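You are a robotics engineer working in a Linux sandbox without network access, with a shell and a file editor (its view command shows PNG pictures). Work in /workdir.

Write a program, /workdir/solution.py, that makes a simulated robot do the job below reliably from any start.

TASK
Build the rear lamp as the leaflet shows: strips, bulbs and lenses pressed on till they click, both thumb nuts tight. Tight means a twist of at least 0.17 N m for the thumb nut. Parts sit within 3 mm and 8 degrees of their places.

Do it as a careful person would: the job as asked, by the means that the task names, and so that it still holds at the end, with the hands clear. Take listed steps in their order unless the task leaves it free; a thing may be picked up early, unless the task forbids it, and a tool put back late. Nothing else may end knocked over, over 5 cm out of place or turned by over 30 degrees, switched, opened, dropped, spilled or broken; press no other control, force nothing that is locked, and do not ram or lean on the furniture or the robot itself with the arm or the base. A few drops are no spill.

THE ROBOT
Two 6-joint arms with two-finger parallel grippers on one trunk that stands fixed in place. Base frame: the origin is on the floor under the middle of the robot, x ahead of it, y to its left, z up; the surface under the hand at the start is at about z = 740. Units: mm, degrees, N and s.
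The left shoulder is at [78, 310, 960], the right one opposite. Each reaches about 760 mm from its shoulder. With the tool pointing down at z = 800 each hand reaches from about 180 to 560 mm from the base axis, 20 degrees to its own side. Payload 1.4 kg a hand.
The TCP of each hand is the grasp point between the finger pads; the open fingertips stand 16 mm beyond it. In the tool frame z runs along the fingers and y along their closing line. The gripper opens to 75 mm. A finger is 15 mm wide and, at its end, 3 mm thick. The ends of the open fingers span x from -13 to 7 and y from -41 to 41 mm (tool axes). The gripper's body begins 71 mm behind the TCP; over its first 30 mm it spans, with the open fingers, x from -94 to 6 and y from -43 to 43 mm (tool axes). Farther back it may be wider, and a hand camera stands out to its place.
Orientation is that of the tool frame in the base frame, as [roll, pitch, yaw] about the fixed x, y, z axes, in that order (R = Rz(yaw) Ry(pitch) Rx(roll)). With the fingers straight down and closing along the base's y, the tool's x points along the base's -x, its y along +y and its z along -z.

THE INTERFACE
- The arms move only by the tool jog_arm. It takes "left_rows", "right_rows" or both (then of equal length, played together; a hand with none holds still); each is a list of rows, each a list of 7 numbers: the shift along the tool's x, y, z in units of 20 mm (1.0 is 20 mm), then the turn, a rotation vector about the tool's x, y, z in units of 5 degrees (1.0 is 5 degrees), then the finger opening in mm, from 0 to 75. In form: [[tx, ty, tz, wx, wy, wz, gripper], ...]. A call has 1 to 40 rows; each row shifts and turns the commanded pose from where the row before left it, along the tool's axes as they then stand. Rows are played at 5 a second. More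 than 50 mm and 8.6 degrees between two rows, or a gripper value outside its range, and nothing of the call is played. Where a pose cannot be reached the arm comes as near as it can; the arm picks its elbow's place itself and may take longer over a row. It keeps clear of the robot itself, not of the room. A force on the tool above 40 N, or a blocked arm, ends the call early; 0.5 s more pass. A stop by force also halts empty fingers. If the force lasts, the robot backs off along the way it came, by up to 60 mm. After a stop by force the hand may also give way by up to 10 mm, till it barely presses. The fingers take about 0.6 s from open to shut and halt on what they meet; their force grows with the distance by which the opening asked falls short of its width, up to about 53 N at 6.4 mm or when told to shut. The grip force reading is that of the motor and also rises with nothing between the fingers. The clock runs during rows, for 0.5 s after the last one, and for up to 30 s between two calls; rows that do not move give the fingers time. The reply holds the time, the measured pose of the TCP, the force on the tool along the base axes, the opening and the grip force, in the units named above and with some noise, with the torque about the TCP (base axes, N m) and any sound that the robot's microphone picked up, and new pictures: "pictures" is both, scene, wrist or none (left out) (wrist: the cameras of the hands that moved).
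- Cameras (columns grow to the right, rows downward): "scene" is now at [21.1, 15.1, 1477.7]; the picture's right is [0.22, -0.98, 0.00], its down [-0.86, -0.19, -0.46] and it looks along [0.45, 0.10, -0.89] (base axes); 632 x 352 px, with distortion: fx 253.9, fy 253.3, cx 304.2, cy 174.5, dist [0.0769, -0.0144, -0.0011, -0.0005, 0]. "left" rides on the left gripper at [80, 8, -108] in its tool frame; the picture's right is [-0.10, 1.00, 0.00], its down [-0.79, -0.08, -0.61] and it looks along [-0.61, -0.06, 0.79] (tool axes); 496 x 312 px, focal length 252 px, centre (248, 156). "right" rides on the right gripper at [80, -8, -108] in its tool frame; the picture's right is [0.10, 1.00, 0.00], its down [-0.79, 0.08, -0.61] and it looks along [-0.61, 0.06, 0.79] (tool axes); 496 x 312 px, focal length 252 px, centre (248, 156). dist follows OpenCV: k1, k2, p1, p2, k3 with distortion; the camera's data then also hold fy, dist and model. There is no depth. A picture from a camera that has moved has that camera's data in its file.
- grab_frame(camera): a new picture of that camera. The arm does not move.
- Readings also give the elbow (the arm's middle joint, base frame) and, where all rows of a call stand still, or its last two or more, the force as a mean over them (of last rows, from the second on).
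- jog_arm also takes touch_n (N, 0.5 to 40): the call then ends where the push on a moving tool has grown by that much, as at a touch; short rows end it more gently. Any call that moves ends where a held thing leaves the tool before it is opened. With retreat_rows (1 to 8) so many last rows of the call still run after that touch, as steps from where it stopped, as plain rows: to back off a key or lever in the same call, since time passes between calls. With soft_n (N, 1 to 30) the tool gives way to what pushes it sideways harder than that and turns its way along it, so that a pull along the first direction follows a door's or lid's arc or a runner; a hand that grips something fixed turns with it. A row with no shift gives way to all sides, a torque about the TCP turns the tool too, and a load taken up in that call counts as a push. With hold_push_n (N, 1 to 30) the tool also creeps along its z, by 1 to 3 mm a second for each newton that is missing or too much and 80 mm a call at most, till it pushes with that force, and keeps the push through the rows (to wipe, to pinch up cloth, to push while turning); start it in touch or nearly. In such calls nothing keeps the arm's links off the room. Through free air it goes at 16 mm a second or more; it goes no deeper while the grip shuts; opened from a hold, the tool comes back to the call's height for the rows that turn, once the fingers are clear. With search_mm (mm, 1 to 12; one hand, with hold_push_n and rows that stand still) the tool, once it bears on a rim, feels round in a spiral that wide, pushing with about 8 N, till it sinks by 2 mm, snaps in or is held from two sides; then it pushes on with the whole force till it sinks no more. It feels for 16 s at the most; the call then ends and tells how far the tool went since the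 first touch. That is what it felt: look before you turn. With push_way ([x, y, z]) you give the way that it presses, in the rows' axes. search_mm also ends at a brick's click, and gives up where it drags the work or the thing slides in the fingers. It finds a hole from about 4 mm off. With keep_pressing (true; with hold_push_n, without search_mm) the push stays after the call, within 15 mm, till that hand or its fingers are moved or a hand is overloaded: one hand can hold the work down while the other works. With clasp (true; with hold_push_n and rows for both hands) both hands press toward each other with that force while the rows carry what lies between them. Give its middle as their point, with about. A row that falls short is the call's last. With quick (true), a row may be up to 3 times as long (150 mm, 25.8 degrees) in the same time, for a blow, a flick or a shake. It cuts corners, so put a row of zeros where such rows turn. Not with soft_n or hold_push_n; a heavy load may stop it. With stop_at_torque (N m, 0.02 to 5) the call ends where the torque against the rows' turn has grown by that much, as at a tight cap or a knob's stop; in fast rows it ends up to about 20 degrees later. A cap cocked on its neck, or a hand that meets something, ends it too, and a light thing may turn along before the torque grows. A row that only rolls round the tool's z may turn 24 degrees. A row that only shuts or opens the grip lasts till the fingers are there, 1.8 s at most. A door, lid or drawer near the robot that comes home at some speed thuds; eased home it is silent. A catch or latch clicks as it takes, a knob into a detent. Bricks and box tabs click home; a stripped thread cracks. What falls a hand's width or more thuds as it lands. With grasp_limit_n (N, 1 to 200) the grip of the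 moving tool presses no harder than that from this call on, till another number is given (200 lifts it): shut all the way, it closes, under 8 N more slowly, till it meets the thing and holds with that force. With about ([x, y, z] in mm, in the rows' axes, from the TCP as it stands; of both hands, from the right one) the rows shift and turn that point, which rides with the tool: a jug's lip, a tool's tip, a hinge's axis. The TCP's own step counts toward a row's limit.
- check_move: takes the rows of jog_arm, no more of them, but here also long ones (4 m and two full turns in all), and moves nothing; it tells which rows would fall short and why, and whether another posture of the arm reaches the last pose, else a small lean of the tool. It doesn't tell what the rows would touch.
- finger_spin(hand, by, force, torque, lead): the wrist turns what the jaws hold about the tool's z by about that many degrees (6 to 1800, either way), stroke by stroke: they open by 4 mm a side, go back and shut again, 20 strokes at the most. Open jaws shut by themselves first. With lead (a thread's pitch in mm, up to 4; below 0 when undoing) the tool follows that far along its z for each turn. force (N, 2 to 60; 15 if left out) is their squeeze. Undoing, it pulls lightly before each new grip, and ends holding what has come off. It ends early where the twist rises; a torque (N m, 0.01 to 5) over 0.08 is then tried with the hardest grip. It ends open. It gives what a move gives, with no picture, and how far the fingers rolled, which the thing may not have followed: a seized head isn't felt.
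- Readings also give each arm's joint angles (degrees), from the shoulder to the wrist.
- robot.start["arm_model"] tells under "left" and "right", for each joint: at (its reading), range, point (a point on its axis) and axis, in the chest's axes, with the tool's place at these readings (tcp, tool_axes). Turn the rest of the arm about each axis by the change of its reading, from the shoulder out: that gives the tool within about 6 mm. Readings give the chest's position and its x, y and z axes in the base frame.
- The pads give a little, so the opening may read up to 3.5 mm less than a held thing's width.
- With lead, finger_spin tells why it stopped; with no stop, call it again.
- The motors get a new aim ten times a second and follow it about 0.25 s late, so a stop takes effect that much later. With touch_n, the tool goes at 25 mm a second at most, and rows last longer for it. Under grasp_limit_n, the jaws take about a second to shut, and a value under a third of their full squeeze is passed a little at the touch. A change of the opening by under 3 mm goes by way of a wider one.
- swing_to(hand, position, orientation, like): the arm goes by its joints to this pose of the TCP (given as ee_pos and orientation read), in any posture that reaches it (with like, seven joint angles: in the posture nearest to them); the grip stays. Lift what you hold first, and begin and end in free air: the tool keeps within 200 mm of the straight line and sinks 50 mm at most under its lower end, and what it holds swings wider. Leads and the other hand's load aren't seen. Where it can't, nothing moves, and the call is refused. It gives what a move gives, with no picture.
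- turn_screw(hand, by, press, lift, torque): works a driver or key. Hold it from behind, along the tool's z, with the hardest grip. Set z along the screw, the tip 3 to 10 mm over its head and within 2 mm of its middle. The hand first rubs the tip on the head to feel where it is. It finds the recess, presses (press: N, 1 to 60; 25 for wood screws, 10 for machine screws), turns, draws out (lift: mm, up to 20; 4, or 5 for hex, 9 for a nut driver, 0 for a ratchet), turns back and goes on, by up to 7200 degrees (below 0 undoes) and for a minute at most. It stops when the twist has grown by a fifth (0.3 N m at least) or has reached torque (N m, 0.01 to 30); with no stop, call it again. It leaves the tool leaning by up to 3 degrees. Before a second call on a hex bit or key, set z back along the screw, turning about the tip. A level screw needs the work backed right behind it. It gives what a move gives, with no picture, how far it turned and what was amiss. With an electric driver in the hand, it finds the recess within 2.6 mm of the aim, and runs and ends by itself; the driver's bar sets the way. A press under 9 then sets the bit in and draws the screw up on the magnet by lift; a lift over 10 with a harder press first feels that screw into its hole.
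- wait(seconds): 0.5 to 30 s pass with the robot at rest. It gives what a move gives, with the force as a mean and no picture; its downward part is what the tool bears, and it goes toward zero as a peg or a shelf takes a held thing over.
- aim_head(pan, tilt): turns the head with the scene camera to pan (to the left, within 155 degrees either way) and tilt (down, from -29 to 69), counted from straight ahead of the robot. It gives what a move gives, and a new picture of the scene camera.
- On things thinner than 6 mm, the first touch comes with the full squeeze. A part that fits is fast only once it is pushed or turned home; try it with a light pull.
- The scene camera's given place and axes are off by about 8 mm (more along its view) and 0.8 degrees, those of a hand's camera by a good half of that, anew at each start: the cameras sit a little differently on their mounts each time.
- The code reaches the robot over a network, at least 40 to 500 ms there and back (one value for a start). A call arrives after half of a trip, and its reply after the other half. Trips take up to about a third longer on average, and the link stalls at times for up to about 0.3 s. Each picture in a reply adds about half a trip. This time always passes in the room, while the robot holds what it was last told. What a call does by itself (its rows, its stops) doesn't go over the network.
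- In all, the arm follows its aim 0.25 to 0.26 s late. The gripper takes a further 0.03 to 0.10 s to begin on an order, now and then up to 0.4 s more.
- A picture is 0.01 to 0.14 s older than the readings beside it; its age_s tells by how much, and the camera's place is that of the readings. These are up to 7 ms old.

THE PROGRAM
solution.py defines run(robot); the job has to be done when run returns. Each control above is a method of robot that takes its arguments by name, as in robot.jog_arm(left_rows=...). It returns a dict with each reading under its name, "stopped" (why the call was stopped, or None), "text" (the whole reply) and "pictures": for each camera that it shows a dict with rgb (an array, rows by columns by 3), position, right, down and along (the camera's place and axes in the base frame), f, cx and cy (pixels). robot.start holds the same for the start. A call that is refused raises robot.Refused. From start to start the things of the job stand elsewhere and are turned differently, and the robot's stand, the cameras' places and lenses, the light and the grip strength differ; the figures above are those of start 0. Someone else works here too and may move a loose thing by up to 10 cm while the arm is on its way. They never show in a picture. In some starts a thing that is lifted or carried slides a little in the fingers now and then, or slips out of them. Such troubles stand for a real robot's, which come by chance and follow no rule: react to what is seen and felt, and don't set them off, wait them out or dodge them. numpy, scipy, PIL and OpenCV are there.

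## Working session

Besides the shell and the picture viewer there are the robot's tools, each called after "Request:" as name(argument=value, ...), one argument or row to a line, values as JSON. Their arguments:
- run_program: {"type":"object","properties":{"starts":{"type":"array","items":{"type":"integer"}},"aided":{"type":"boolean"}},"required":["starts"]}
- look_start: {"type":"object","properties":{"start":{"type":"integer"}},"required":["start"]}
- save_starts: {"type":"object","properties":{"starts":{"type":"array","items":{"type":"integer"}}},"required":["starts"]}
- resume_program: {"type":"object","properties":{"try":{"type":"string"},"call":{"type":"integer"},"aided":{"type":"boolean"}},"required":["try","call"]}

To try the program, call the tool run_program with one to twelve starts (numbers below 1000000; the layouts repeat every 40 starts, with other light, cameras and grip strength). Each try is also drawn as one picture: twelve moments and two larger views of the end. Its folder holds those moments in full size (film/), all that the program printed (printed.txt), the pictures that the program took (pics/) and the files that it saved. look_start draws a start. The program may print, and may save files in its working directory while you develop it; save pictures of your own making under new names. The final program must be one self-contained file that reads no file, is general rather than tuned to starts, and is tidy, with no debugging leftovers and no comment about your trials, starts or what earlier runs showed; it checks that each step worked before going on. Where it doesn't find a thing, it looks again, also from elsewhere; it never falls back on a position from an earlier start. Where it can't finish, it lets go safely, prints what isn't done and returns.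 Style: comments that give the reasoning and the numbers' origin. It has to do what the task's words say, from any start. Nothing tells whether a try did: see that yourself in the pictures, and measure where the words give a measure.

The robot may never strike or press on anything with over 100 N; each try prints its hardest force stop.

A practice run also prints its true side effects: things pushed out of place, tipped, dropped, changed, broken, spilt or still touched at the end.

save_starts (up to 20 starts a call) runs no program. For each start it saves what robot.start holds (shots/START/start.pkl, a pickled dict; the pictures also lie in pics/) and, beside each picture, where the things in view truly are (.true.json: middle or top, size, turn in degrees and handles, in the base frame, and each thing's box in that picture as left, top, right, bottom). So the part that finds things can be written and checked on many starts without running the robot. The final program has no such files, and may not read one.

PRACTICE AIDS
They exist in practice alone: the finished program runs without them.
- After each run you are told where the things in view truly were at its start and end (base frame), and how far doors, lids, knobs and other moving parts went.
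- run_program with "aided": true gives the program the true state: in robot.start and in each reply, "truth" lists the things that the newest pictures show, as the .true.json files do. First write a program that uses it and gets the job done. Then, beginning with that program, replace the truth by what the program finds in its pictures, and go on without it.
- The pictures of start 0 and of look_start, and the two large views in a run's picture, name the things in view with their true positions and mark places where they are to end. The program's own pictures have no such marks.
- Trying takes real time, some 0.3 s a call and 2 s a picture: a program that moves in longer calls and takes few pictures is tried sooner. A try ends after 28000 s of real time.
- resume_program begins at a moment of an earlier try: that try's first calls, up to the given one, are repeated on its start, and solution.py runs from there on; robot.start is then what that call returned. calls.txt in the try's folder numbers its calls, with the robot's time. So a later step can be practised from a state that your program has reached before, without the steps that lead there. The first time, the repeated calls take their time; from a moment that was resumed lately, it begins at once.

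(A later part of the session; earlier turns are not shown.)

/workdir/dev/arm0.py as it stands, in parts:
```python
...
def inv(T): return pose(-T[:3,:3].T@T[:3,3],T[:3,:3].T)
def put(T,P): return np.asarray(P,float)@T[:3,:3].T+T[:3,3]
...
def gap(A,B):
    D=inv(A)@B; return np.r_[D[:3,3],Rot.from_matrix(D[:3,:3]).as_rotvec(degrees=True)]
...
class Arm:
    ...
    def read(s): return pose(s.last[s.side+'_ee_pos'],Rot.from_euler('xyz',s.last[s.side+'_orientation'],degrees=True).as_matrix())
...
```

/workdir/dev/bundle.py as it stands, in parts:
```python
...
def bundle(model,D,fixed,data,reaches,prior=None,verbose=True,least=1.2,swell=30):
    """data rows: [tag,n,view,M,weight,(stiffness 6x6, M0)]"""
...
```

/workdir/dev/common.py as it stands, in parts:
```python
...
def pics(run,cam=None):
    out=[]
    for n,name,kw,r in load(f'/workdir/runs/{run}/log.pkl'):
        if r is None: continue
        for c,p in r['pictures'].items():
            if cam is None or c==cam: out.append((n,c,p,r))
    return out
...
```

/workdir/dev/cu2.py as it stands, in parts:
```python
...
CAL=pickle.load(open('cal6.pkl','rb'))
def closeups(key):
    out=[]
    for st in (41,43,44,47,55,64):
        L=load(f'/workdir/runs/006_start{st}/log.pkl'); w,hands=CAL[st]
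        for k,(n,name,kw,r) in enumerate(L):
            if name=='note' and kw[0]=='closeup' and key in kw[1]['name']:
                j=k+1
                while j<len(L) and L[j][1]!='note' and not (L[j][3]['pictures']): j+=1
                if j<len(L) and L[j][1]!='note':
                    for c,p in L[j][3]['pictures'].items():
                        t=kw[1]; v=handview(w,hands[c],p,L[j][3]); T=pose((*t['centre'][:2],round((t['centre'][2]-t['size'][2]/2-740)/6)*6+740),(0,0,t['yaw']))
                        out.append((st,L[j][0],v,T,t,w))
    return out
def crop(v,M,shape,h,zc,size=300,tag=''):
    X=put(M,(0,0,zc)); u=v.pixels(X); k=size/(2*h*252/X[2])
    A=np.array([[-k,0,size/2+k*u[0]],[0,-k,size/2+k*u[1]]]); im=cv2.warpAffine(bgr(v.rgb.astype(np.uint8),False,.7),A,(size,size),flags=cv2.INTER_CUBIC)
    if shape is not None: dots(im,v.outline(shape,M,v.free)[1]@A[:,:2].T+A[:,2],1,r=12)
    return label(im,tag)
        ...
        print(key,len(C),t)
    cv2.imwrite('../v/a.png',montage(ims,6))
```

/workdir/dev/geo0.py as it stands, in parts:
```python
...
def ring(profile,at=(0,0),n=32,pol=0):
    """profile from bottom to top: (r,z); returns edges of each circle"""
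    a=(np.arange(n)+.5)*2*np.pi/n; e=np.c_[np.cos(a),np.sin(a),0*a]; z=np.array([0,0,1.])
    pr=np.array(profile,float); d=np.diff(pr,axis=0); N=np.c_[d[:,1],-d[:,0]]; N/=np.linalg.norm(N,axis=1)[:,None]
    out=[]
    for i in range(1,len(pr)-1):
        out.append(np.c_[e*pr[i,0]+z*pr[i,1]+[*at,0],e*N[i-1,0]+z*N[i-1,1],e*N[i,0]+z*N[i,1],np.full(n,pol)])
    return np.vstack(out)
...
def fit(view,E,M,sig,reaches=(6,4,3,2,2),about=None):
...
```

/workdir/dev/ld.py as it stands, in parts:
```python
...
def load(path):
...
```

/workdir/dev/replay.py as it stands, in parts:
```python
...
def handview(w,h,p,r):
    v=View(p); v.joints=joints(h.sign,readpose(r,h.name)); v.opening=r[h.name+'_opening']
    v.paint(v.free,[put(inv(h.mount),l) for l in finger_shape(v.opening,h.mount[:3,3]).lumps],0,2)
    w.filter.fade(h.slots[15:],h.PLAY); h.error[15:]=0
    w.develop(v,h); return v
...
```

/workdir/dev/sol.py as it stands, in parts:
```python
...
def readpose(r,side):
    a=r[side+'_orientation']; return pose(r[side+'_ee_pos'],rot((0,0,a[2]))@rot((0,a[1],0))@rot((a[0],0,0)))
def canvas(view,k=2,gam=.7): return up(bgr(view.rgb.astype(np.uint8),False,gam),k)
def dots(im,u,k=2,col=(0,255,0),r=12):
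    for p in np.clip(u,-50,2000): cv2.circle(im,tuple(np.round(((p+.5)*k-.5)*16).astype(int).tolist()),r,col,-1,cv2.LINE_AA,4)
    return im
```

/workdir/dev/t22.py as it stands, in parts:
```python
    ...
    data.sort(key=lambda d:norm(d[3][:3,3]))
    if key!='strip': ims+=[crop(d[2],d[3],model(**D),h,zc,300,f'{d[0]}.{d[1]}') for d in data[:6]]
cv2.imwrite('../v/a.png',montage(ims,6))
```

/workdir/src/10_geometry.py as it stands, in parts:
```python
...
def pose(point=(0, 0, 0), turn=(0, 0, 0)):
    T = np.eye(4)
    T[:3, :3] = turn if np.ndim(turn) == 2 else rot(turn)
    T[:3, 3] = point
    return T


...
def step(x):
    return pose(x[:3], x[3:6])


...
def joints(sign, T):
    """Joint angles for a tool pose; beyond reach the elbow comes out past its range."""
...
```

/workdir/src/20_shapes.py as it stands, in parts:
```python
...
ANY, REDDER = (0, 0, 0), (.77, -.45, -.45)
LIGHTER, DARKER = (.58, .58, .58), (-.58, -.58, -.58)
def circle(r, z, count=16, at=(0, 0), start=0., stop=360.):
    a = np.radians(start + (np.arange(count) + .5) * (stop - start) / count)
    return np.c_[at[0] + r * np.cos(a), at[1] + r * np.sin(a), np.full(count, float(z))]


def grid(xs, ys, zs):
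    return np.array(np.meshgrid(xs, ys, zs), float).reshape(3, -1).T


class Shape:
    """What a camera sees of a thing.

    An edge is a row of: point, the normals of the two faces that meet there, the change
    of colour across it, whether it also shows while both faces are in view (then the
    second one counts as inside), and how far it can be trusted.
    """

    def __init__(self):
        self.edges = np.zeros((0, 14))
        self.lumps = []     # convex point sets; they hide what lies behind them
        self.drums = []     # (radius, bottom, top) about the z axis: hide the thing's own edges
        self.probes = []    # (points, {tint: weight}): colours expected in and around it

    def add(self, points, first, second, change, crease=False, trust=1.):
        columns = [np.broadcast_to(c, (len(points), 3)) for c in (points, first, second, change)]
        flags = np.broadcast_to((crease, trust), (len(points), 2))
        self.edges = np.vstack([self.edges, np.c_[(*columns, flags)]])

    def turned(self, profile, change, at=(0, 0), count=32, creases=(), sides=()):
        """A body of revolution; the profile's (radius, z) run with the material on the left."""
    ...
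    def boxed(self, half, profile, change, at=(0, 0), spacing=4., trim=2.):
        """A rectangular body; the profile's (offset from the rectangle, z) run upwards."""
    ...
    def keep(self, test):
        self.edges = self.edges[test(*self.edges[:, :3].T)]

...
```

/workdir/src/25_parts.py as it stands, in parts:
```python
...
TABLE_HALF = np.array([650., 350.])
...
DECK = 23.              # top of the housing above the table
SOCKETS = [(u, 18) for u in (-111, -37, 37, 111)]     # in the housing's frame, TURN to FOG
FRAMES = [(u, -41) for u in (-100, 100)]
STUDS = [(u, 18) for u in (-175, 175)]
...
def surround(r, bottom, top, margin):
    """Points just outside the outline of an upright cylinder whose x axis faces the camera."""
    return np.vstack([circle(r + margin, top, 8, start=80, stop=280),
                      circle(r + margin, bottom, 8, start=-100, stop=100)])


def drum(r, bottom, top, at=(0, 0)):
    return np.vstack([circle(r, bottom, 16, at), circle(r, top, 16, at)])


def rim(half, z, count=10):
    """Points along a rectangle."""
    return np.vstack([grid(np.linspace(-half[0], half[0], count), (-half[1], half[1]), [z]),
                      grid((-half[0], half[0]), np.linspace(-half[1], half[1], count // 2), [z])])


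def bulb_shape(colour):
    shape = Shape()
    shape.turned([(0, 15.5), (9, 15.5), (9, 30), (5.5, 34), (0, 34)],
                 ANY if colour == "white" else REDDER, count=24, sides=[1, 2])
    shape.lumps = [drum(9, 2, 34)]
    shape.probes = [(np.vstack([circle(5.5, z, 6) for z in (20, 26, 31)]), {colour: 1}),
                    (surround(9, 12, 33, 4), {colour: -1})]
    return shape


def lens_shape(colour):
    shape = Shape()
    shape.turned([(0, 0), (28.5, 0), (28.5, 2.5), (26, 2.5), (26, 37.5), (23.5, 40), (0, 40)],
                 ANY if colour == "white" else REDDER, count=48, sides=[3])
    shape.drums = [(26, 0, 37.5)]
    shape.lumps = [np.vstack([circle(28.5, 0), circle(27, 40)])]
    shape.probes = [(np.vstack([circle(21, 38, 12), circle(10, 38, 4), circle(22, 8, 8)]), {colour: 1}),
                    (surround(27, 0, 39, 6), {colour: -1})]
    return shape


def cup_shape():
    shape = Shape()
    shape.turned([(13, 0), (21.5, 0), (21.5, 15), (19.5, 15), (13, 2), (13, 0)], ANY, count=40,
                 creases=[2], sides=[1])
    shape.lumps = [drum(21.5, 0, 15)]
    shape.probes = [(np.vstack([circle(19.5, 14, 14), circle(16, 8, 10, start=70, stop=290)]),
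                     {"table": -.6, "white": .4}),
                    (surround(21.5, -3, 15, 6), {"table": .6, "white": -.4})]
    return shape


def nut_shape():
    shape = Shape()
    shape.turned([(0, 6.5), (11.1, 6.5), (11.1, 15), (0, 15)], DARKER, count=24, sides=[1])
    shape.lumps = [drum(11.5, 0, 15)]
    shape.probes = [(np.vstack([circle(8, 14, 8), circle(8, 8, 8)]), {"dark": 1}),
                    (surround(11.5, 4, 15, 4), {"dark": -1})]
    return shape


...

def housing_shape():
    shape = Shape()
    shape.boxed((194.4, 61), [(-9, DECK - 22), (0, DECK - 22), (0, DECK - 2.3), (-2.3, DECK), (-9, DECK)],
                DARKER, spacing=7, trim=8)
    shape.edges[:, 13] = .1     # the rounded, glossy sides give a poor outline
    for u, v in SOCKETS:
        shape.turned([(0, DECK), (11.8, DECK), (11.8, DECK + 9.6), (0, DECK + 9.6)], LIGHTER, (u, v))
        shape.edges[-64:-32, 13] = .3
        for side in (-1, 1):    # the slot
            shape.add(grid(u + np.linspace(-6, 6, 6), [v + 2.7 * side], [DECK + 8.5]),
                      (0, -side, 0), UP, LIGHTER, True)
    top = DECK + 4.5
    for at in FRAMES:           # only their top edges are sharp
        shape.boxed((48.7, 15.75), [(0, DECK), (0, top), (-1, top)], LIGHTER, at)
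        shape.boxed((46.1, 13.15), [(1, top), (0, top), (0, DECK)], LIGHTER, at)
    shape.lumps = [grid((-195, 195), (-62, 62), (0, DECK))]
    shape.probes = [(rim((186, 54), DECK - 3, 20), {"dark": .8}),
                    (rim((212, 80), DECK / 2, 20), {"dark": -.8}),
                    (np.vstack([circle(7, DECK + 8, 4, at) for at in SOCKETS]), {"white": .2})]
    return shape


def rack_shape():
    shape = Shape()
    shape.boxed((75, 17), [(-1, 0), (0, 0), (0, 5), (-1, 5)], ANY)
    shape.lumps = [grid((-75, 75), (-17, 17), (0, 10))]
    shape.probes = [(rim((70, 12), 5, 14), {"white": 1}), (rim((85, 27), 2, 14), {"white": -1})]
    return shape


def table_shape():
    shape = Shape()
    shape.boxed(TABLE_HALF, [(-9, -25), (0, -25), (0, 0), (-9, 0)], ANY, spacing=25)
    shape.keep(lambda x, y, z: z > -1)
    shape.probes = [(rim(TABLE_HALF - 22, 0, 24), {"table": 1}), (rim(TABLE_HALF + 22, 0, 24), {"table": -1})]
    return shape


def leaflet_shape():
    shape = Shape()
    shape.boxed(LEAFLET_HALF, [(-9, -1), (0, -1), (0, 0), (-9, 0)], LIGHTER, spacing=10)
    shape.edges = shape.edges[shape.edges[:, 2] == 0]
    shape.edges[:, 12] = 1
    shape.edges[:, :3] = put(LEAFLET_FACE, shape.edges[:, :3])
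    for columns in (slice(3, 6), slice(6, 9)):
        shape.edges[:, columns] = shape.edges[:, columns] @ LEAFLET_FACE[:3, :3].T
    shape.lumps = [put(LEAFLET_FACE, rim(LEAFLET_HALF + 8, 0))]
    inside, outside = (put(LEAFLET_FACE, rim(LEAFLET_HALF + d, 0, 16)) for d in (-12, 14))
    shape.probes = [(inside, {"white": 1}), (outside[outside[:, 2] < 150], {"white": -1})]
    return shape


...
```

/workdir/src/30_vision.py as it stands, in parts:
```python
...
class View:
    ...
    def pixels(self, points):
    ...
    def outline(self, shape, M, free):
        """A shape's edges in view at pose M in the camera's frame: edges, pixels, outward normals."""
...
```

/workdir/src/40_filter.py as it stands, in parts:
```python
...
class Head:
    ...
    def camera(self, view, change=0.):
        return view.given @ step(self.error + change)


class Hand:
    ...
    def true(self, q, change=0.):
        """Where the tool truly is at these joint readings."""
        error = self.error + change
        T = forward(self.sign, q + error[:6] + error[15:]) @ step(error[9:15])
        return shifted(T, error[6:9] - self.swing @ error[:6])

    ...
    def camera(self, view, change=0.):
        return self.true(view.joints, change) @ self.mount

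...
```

View /workdir/v/a.png

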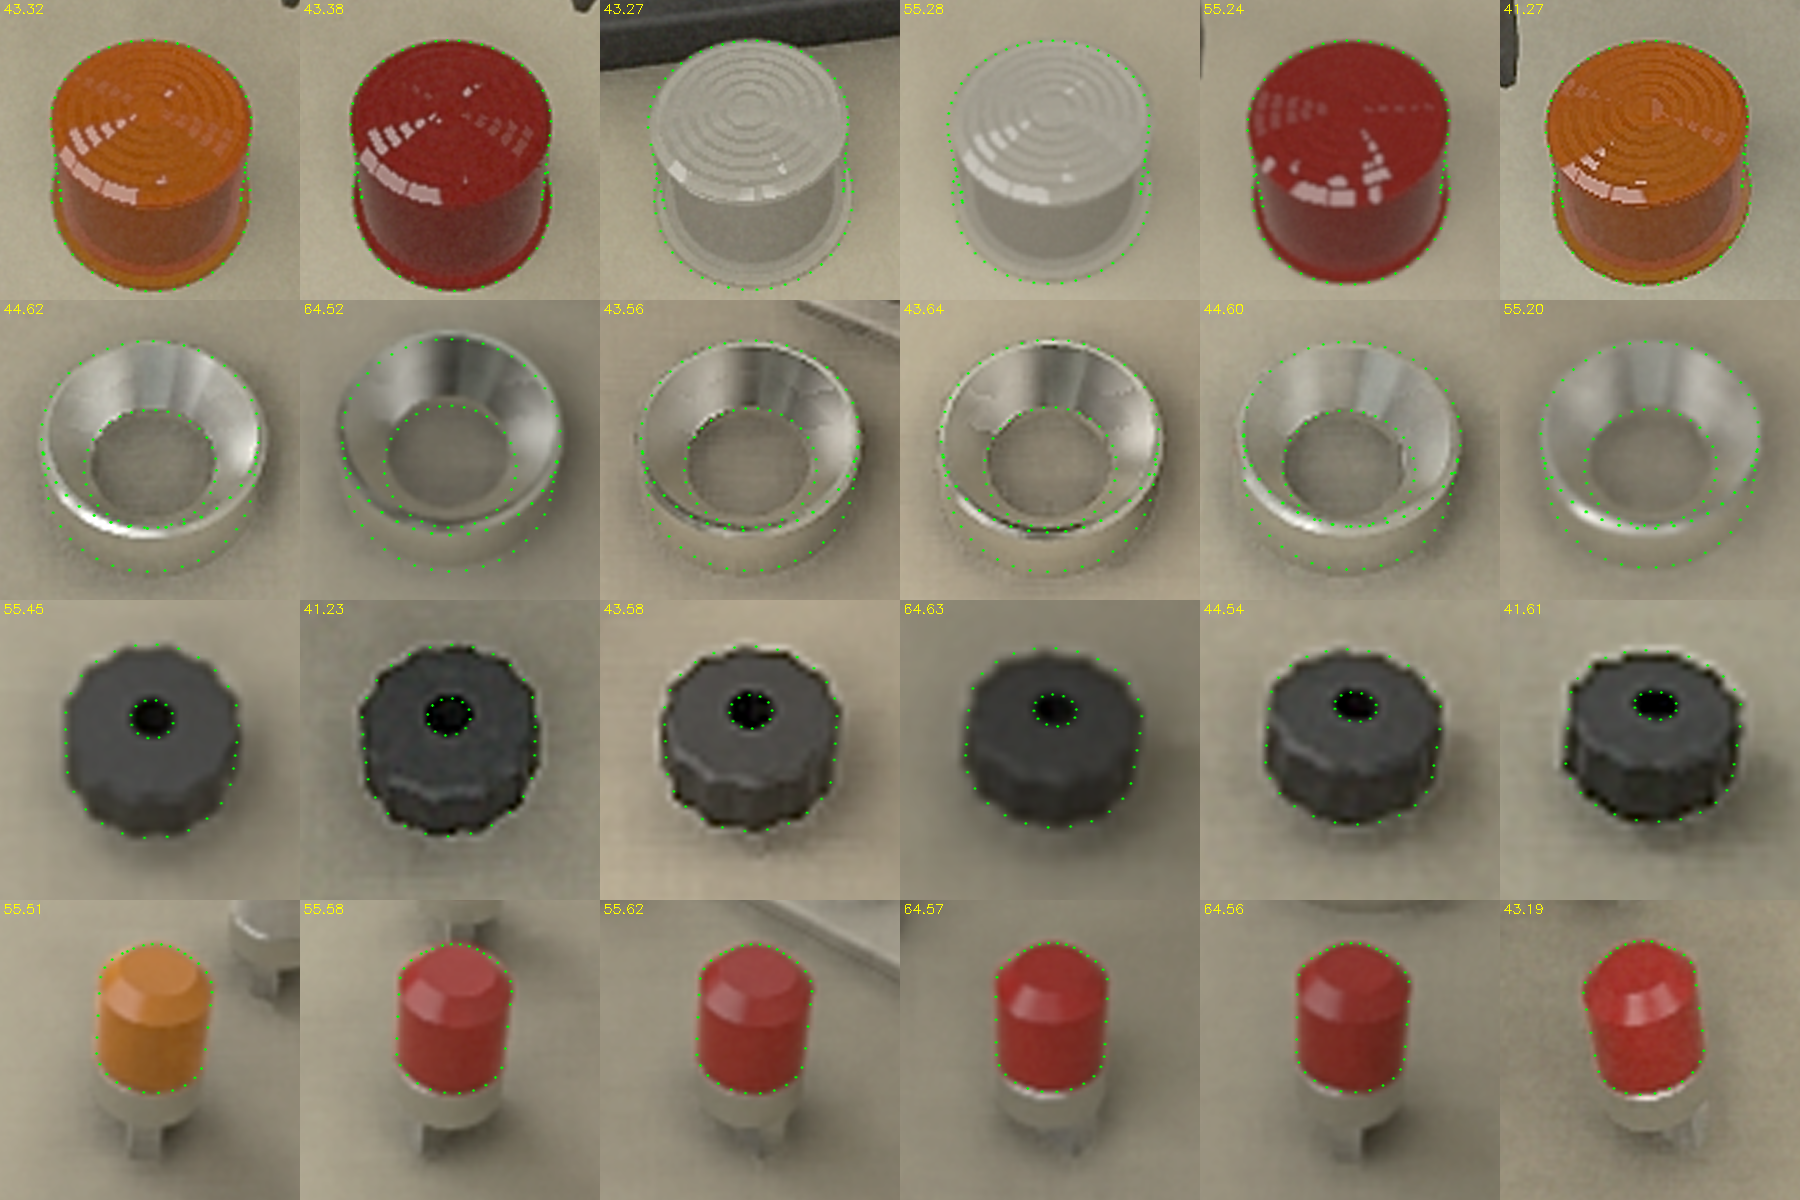

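View /workdir/v/cu_bezel.png

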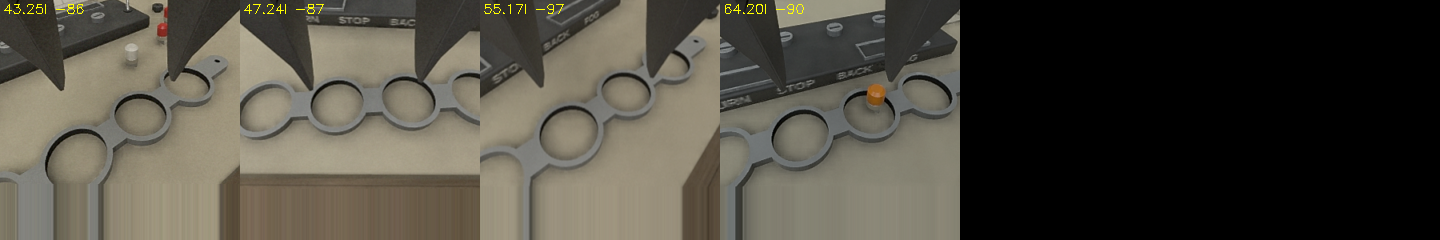

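```bash
cd /workdir/dev && cat > t23.py <<'E'
from cu2 import *
def cup(r,h,hr,hz,br,ir):
    s=Shape(); s.turned([(hr,0),(br,0),(r,h),(r-2,h)],ANY,count=40,sides=[]); s.edges[:40,13]=.3
    s.add(circle(hr,hz,32),-circle(1,0,32),circle(-.5,.87,32),ANY,True); return s
def bezel(R,r,h,w,end,hu,hr,wh):
    s=Shape()
    for u,_ in SOCKETS:
        n=len(s.edges); s.turned([(20,0),(R,0),(R,h),(20,h)],ANY,(u,0),40); E=s.edges[n:]; s.edges=np.vstack([s.edges[:n],E[abs(E[:,4]+E[:,7])>.55]])
        s.add(circle(r,h,40,(u,0)),-circle(1,0,40),UP,LIGHTER,True)
    for sg in (-1,1):
        for u in (-168,-160,-152,-74,0,74,152,160,168):
            P=grid([u-2,u+2],[sg*w],[wh]); s.add(P,(0,sg,0),UP,ANY); s.add(P*(1,1,0),(0,0,-1),(0,sg,0),ANY)
        s.add(circle(hr,wh,10,(sg*hu,0)),-circle(1,0,10),UP,LIGHTER,True)
    return s
ims=[]
def allviews():
    for st in (41,43,44,47,55,64):
        w,hands=CAL[st]; t=None
        for n,c,p,r in pics(f'006_start{st}'):
            t=([x for x in r.get('truth') or [] if x['name']=='bezel'] or [t])[0]
            if c=='scene' or not t or n<8: continue
            T=pose((*t['centre'][:2],740),(0,0,t['yaw'])); M=inv(hands[c].true(joints(hands[c].sign,readpose(r,c)))@hands[c].mount)@T
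            if M[2,3]>100 and norm(M[:3,3])<300 and abs(M[0,3]/M[2,3])<.8 and -.55<M[1,3]/M[2,3]<.2: yield st,n,handview(w,hands[c],p,r),T,t,w
for key,model,D,fixed,h,zc in (('cup',cup,dict(r=21.5,h=15,hr=12.4,hz=3,br=21.5,ir=20),['h','r','ir'],30,7),('bezel',bezel,dict(R=31.5,r=27,h=9,w=13,end=188,hu=175,hr=3.5,wh=9),['end'],110,4)):
    data=[]
    for st,k,v,T,t,w in (closeups(key) if key=='cup' else allviews()):
        M=inv(v.eye.camera(v))@T; u=v.pixels(put(M,(0,0,zc)))
        if key=='cup' and not(40<u[0]<456 and 40<u[1]<220): continue
        S=model(**D); P=np.diag(np.square([2.5,2.5,1.2,.4,.4,1 if key=='bezel' else .1])); rng=np.random.default_rng(0); best=(0,)
        for i in range(12):
            x,_,sh,n=v.fit(S,M,P,v.free,(4,3,2,2),start=rng.normal(size=6)*[2,2,0,0,0,0]*(i>0))
            if sh>best[0]: best=sh,x
        if best[0]>.4: data.append([st,k,v,M@step(best[1]),1,(np.linalg.inv(P)*.3,M)])
    print(key,len(data)); D,sh=bundle(model,D,fixed,data,(3,3,3,2,2,2,2,2,2,2)); print(sh.round(1))
    print(np.mean([gap(d[5][1],d[3]) for d in data],0))
    data.sort(key=lambda d:norm(d[3][:3,3]))
    if key=='cup': A=montage([crop(d[2],d[3],model(**D),h,zc,300,f'{d[0]}.{d[1]}') for d in data[:6]],6)
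    else: B=montage([cv2.resize(dots(canvas(d[2],3),d[2].outline(model(**D),d[3],d[2].free)[1],3)[:620],(900,375),interpolation=cv2.INTER_AREA) for d in data[:4]],2)
cv2.imwrite('../v/a.png',np.vstack([A,B]))
E
OMP_NUM_THREADS=1 python t23.py
```

```text
cup 23
0.3 0.71 swell -0.01 {'r': 21.5, 'h': 15.0, 'hr': 12.42, 'hz': 4.27, 'br': 22.16, 'ir': 20.0}
0.296 0.71 swell -0.01 {'r': 21.5, 'h': 15.0, 'hr': 12.42, 'hz': 4.28, 'br': 22.22, 'ir': 20.0}
[0.8 0.8 0.7 0.7 0.8 0.8 0.8 0.5 0.7 0.8 0.7 0.8 0.8 0.3 0.4 0.8 0.7 0.7 0.8 0.8 0.8 0.7 0.7]
[-0.28 -0.08 -0.4  -0.01 -0.   -0.  ]
bezel 15
0.128 0.88 swell 0.03 {'R': 32.0, 'r': 27.18, 'h': 8.46, 'w': 14.04, 'end': 188.0, 'hu': 175.17, 'hr': 3.57, 'wh': 8.66}
0.129 0.88 swell 0.03 {'R': 32.0, 'r': 27.18, 'h': 8.46, 'w': 14.04, 'end': 188.0, 'hu': 175.17, 'hr': 3.57, 'wh': 8.65}
[0.9 0.8 0.9 0.8 0.9 0.8 1.  0.9 0.8 0.9 0.9 0.9 0.9 0.9 0.8]
[-0.21 -0.88  0.62 -0.13  0.08  0.08]
```

View /workdir/v/a.png

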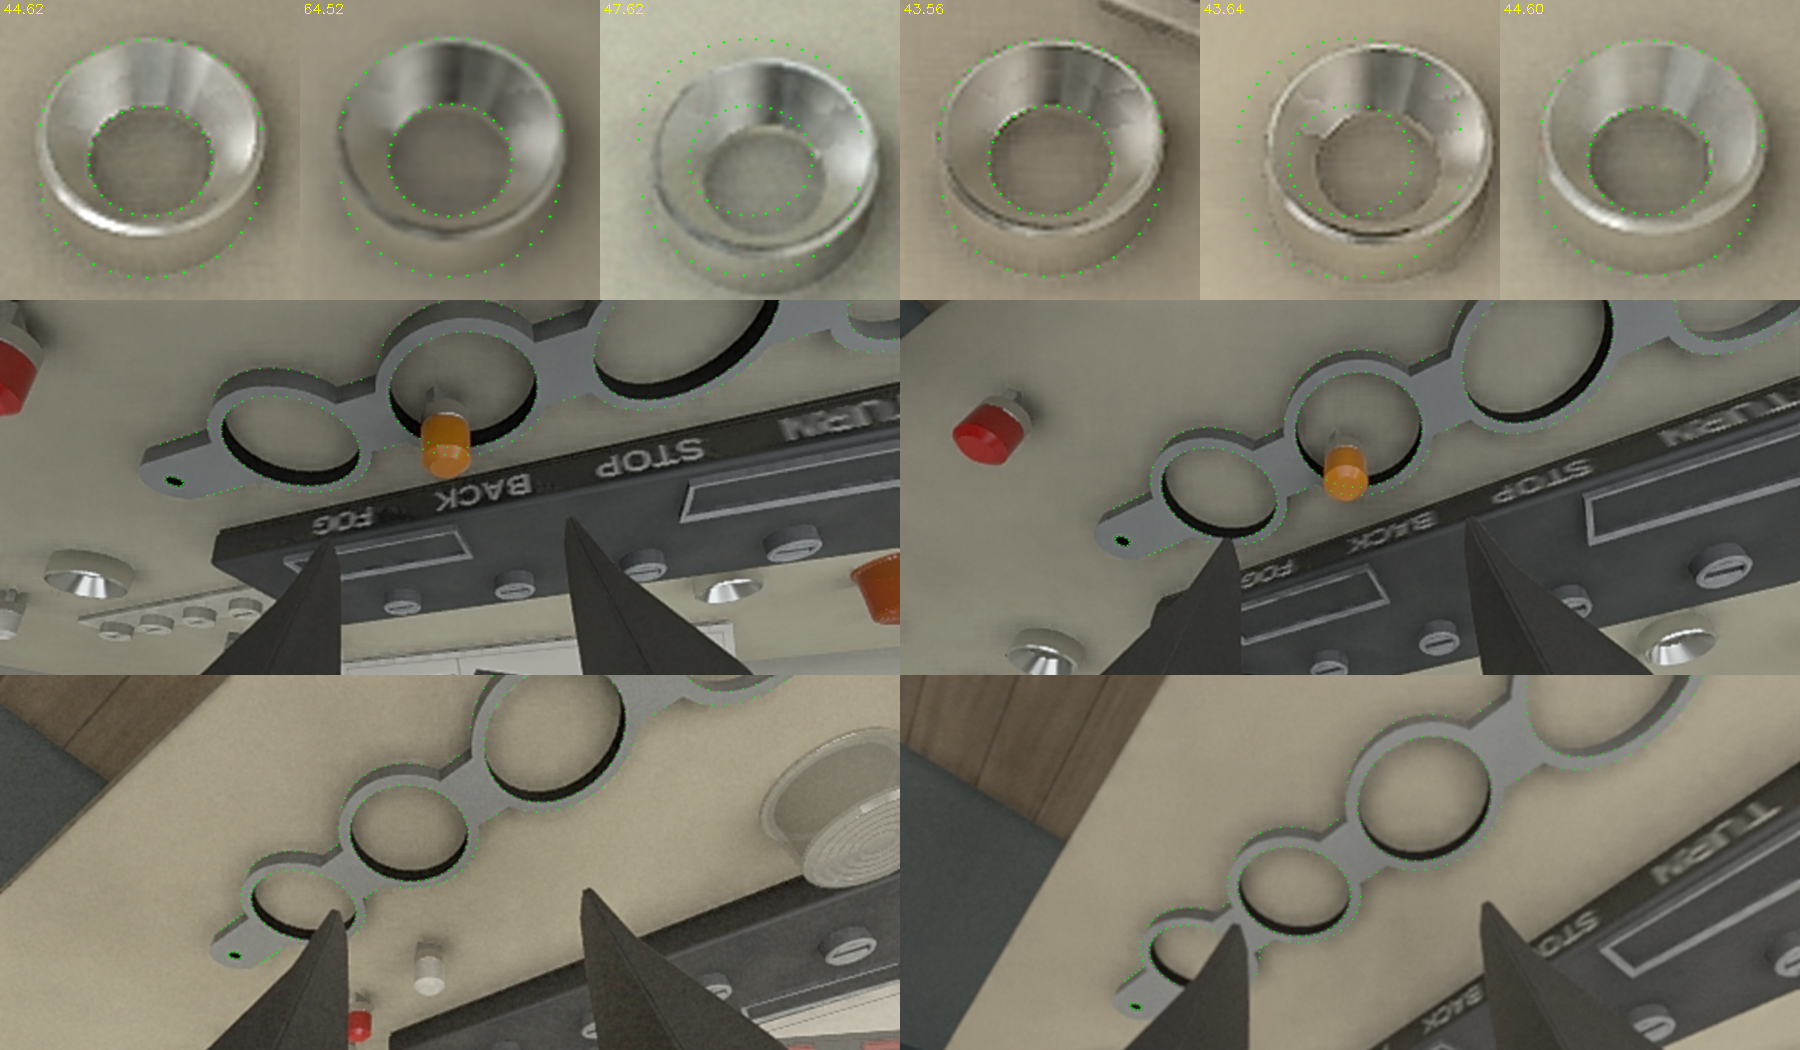

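```bash
cd /workdir && python - <<'E'
s=open('src/20_shapes.py').read()
s=s.replace('''        self.probes = []    # (points, {tint: weight}): colours expected in and around it
''','''        self.probes = []    # (points, {tint: weight}): colours expected in and around it
        self.solids = []    # what the arms must keep clear of, see solid()
''')
s=s.replace('''class Shape:
''','''def solid(bottom, top, half=(0, 0), radius=0., at=(0, 0), bore=-1e3):
    """An upright block with rounded corners: a box, a cylinder or, with a bore, a ring."""
    return [*at, (bottom + top) / 2, *half, (top - bottom) / 2, radius, bore]


class Shape:
''')
open('src/20_shapes.py','w').write(s)

s=open('src/25_parts.py').read()
a=s.index("def bulb_shape"); b=s.index("def housing_shape")
s=s[:a]+'''def bulb_shape(colour):
    shape = Shape()
    shape.turned([(0, 17), (8.65, 17), (8.65, 30.6), (5.5, 34), (0, 34)],
                 ANY if colour == "white" else REDDER, count=24, sides=[1, 2])
    shape.lumps = [drum(9, 2, 34)]
    shape.solids = [solid(0, 34, radius=9)]
    shape.probes = [(np.vstack([circle(5.5, z, 6) for z in (20, 26, 31)]), {colour: 1}),
                    (surround(9, 12, 33, 4), {colour: -1})]
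    return shape


def lens_shape(colour):
    shape = Shape()
    shape.turned([(0, 0), (28.7, 0), (28.7, 3.2), (26, 3.2), (26, 36.6), (21.7, 40), (0, 40)],
                 ANY if colour == "white" else REDDER, count=48, sides=[3])
    shape.drums = [(25.8, 0, 36.6)]
    shape.lumps = [np.vstack([circle(29, 0), circle(27, 39)])]
    shape.solids = [solid(0, 40, radius=26), solid(0, 3.2, radius=28.7)]
    shape.probes = [(np.vstack([circle(21, 38, 12), circle(10, 38, 4), circle(22, 8, 8)]), {colour: 1}),
                    (surround(27, 0, 39, 6), {colour: -1})]
    return shape


def cup_shape():
    shape = Shape()
    shape.turned([(0, 0), (21.7, 0), (21.5, 15), (0, 15)], ANY, count=40)
    shape.edges[:40, 13] = .3       # its side mirrors the table
    shape.add(circle(12.4, 4.3, 32), -circle(1, 0, 32), circle(-.3, .95, 32), ANY, True)
    shape.lumps = [drum(21.5, 0, 15)]
    shape.solids = [solid(0, 15, radius=21.5, bore=19), solid(0, 9, radius=21.5, bore=13)]
    shape.probes = [(np.vstack([circle(19.5, 14, 14), circle(16, 8, 10, start=70, stop=290)]),
                     {"table": -.6, "white": .4}),
                    (surround(21.5, -3, 15, 6), {"table": .6, "white": -.4})]
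    return shape


def nut_shape():
    shape = Shape()
    shape.turned([(0, 4.9), (11.2, 4.9), (11.2, 15), (0, 15)], DARKER, count=24, sides=[1])
    shape.add(circle(2.8, 15, 12), -circle(1, 0, 12), UP, LIGHTER, True)
    shape.lumps = [drum(11.5, 0, 15)]
    shape.solids = [solid(0, 15, radius=11.5)]
    shape.probes = [(np.vstack([circle(8, 14, 8), circle(8, 8, 8)]), {"dark": 1}),
                    (surround(11.5, 4, 15, 4), {"dark": -1})]
    return shape


def strip_shape():
    shape = Shape()
    shape.boxed((45, 12), [(-1, 0), (0, 0), (0, 12), (-1, 12)], REDDER)
    for x, y in grid((-1, 1), (-1, 1), [0])[:, :2]:
        shape.add(grid([45 * x], [12 * y], (3, 6, 9)), (x, 0, 0), (0, y, 0), REDDER)
    shape.lumps = [grid((-45, 45), (-12, 12), (0, 13))]
    shape.solids = [solid(0, 14, (45, 12))]
    shape.probes = [(rim((41, 8), 7), {"red": 1}), (rim((55, 22), 7), {"red": -1})]
    return shape


def bezel_shape():
    shape = Shape()
    rings = [(u, 0) for u, _ in SOCKETS]
    for at in rings:
        shape.turned([(0, 0), (32, 0), (32, 8.6), (0, 8.6)], ANY, at, 40)
    shape.keep(lambda x, y, z: abs(y) > 17)
    for radius, count, at in [(27.2, 40, at) for at in rings] + [(3.55, 10, (u, 0)) for u, _ in STUDS]:
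        shape.add(circle(radius, 8.6, count, at), -circle(1, 0, count), UP, ANY, True)
    for side in (-1, 1):    # the webs
        row = grid([-170, -162, -154, -146, -76, -72, -2, 2, 72, 76, 146, 154, 162, 170], [14 * side], [0])
        shape.add(row, -UP, (0, side, 0), ANY)
        shape.add(row + 8.6 * UP, (0, side, 0), UP, ANY)
    webs = [((u, 0), (10, 14)) for u in (-74, 0, 74)] + [((u, 0), (25, 14)) for u in (-163, 163)]
    shape.lumps = [grid((u - a, u + a), (-b, b), (0, 9)) for (u, _), (a, b) in webs] + [
        np.vstack([circle(r, z, 3, at, start, start + 65) for r in (27, 32) for z in (0, 9)])
        for at in rings for start in range(0, 360, 45)]
    shape.solids = [solid(0, 9, radius=32, at=at, bore=27) for at in rings] + [
        solid(0, 9, half, at=at) for at, half in webs]
    full = [circle(29.6, 7, 8, at) for at in rings] + [grid((-165, -150, -74, 0, 74, 150, 165), (-7, 7), [7])]
    clear = [circle(14, 4, 4, at) for at in rings] + [
        grid((-165, -74, 0, 74, 165), (-30, 30), [4]), grid((-200, 200), (-5, 5), [4])]
    shape.probes = [(np.vstack(full), {"grey": 1}), (np.vstack(clear), {"grey": -1})]
    return shape


'''+s[b:]
s=s.replace('''    shape.lumps = [grid((-195, 195), (-62, 62), (0, DECK))]
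''','''    shape.lumps = [grid((-195, 195), (-62, 62), (0, DECK))]
    shape.solids = [solid(0, DECK, (195, 62))] + [solid(0, DECK + 10, radius=12, at=at) for at in SOCKETS] + [
        solid(0, top, (49, 16), at=at) for at in FRAMES] + [solid(0, 49, radius=3, at=at) for at in STUDS]
''')
s=s.replace('''    shape.lumps = [grid((-75, 75), (-17, 17), (0, 10))]
''','''    shape.lumps = [grid((-75, 75), (-17, 17), (0, 10))]
    shape.solids = [solid(0, 14, (75, 17))]
''')
s=s.replace('''    shape.keep(lambda x, y, z: z > -1)
''','''    shape.keep(lambda x, y, z: z > -1)
    # Walls stand a little beyond the table's back and sides.
    shape.solids = [solid(-50, 0, TABLE_HALF), solid(0, 999, (999, 100), at=(0, TABLE_HALF[1] + 140))] + [
        solid(0, 999, (100, 999), at=(side * (TABLE_HALF[0] + 150), 0)) for side in (-1, 1)]
''')
s=s.replace('''    inside, outside = (put''','''    shape.solids = [solid(0, z + 20, (215, 80 - z * .289), at=(0, 75 + z * .289)) for z in range(0, 260, 20)]
    inside, outside = (put''')
open('src/25_parts.py','w').write(s)
E
grep -n "solids" src/25_parts.py | wc -l; python - <<'E'
import pickle
s=pickle.load(open('/workdir/shots/0/start.pkl','rb')); print([k for k in s if k not in('pictures',)]); print({k:(v if k!='rgb' else v.shape) for k,v in s['pictures']['left'].items()}); print(s['left_ee_pos'], s['text'][-400:])
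E
```

```text
10
['stopped', 'text', 't', 'left_ee_pos', 'left_orientation', 'left_force', 'left_wrist_torque', 'left_opening', 'left_grip_force', 'left_joint angles', 'left_elbow', 'right_ee_pos', 'right_orientation', 'right_force', 'right_wrist_torque', 'right_opening', 'right_grip_force', 'right_joint angles', 'right_elbow', 'chest position', 'chest axes', 'head pan, tilt', 'arm_model']
{'position': array([ 197.9,  451.3, 1070.1]), 'right': array([0.0946, 0.9955, 0.0104]), 'down': array([ 0.7864, -0.0811,  0.6125]), 'along': array([ 0.6105, -0.0497, -0.7905]), 'f': 252.4, 'cx': 248.0, 'cy': 156.0, 'age_s': 0.095, 'rgb': (312, 496, 3)}
[277.0, 444.5, 962.0] [361.1, -221.4, 962.3]
right_orientation: [179.8, 0.0, -179.9]
right_force: [0.4, 0.1, -0.6]
right_wrist_torque: [0.03, 0.03, 0.02]
right_opening: 75.0
right_grip_force: 0.0
right_joint angles: [12.8, 18.0, 0.0, 87.7, 74.3, 89.8, 12.7]
right_elbow: [159.0, -277.1, 1211.0]
chest position: [-0.2, 0.0, 960.0]
chest axes: [[1.0, 0.0, 0.0], [0.0, 1.0, 0.0], [0.0, 0.0, 1.0]]
head pan, tilt: [12.6, 62.3]
```

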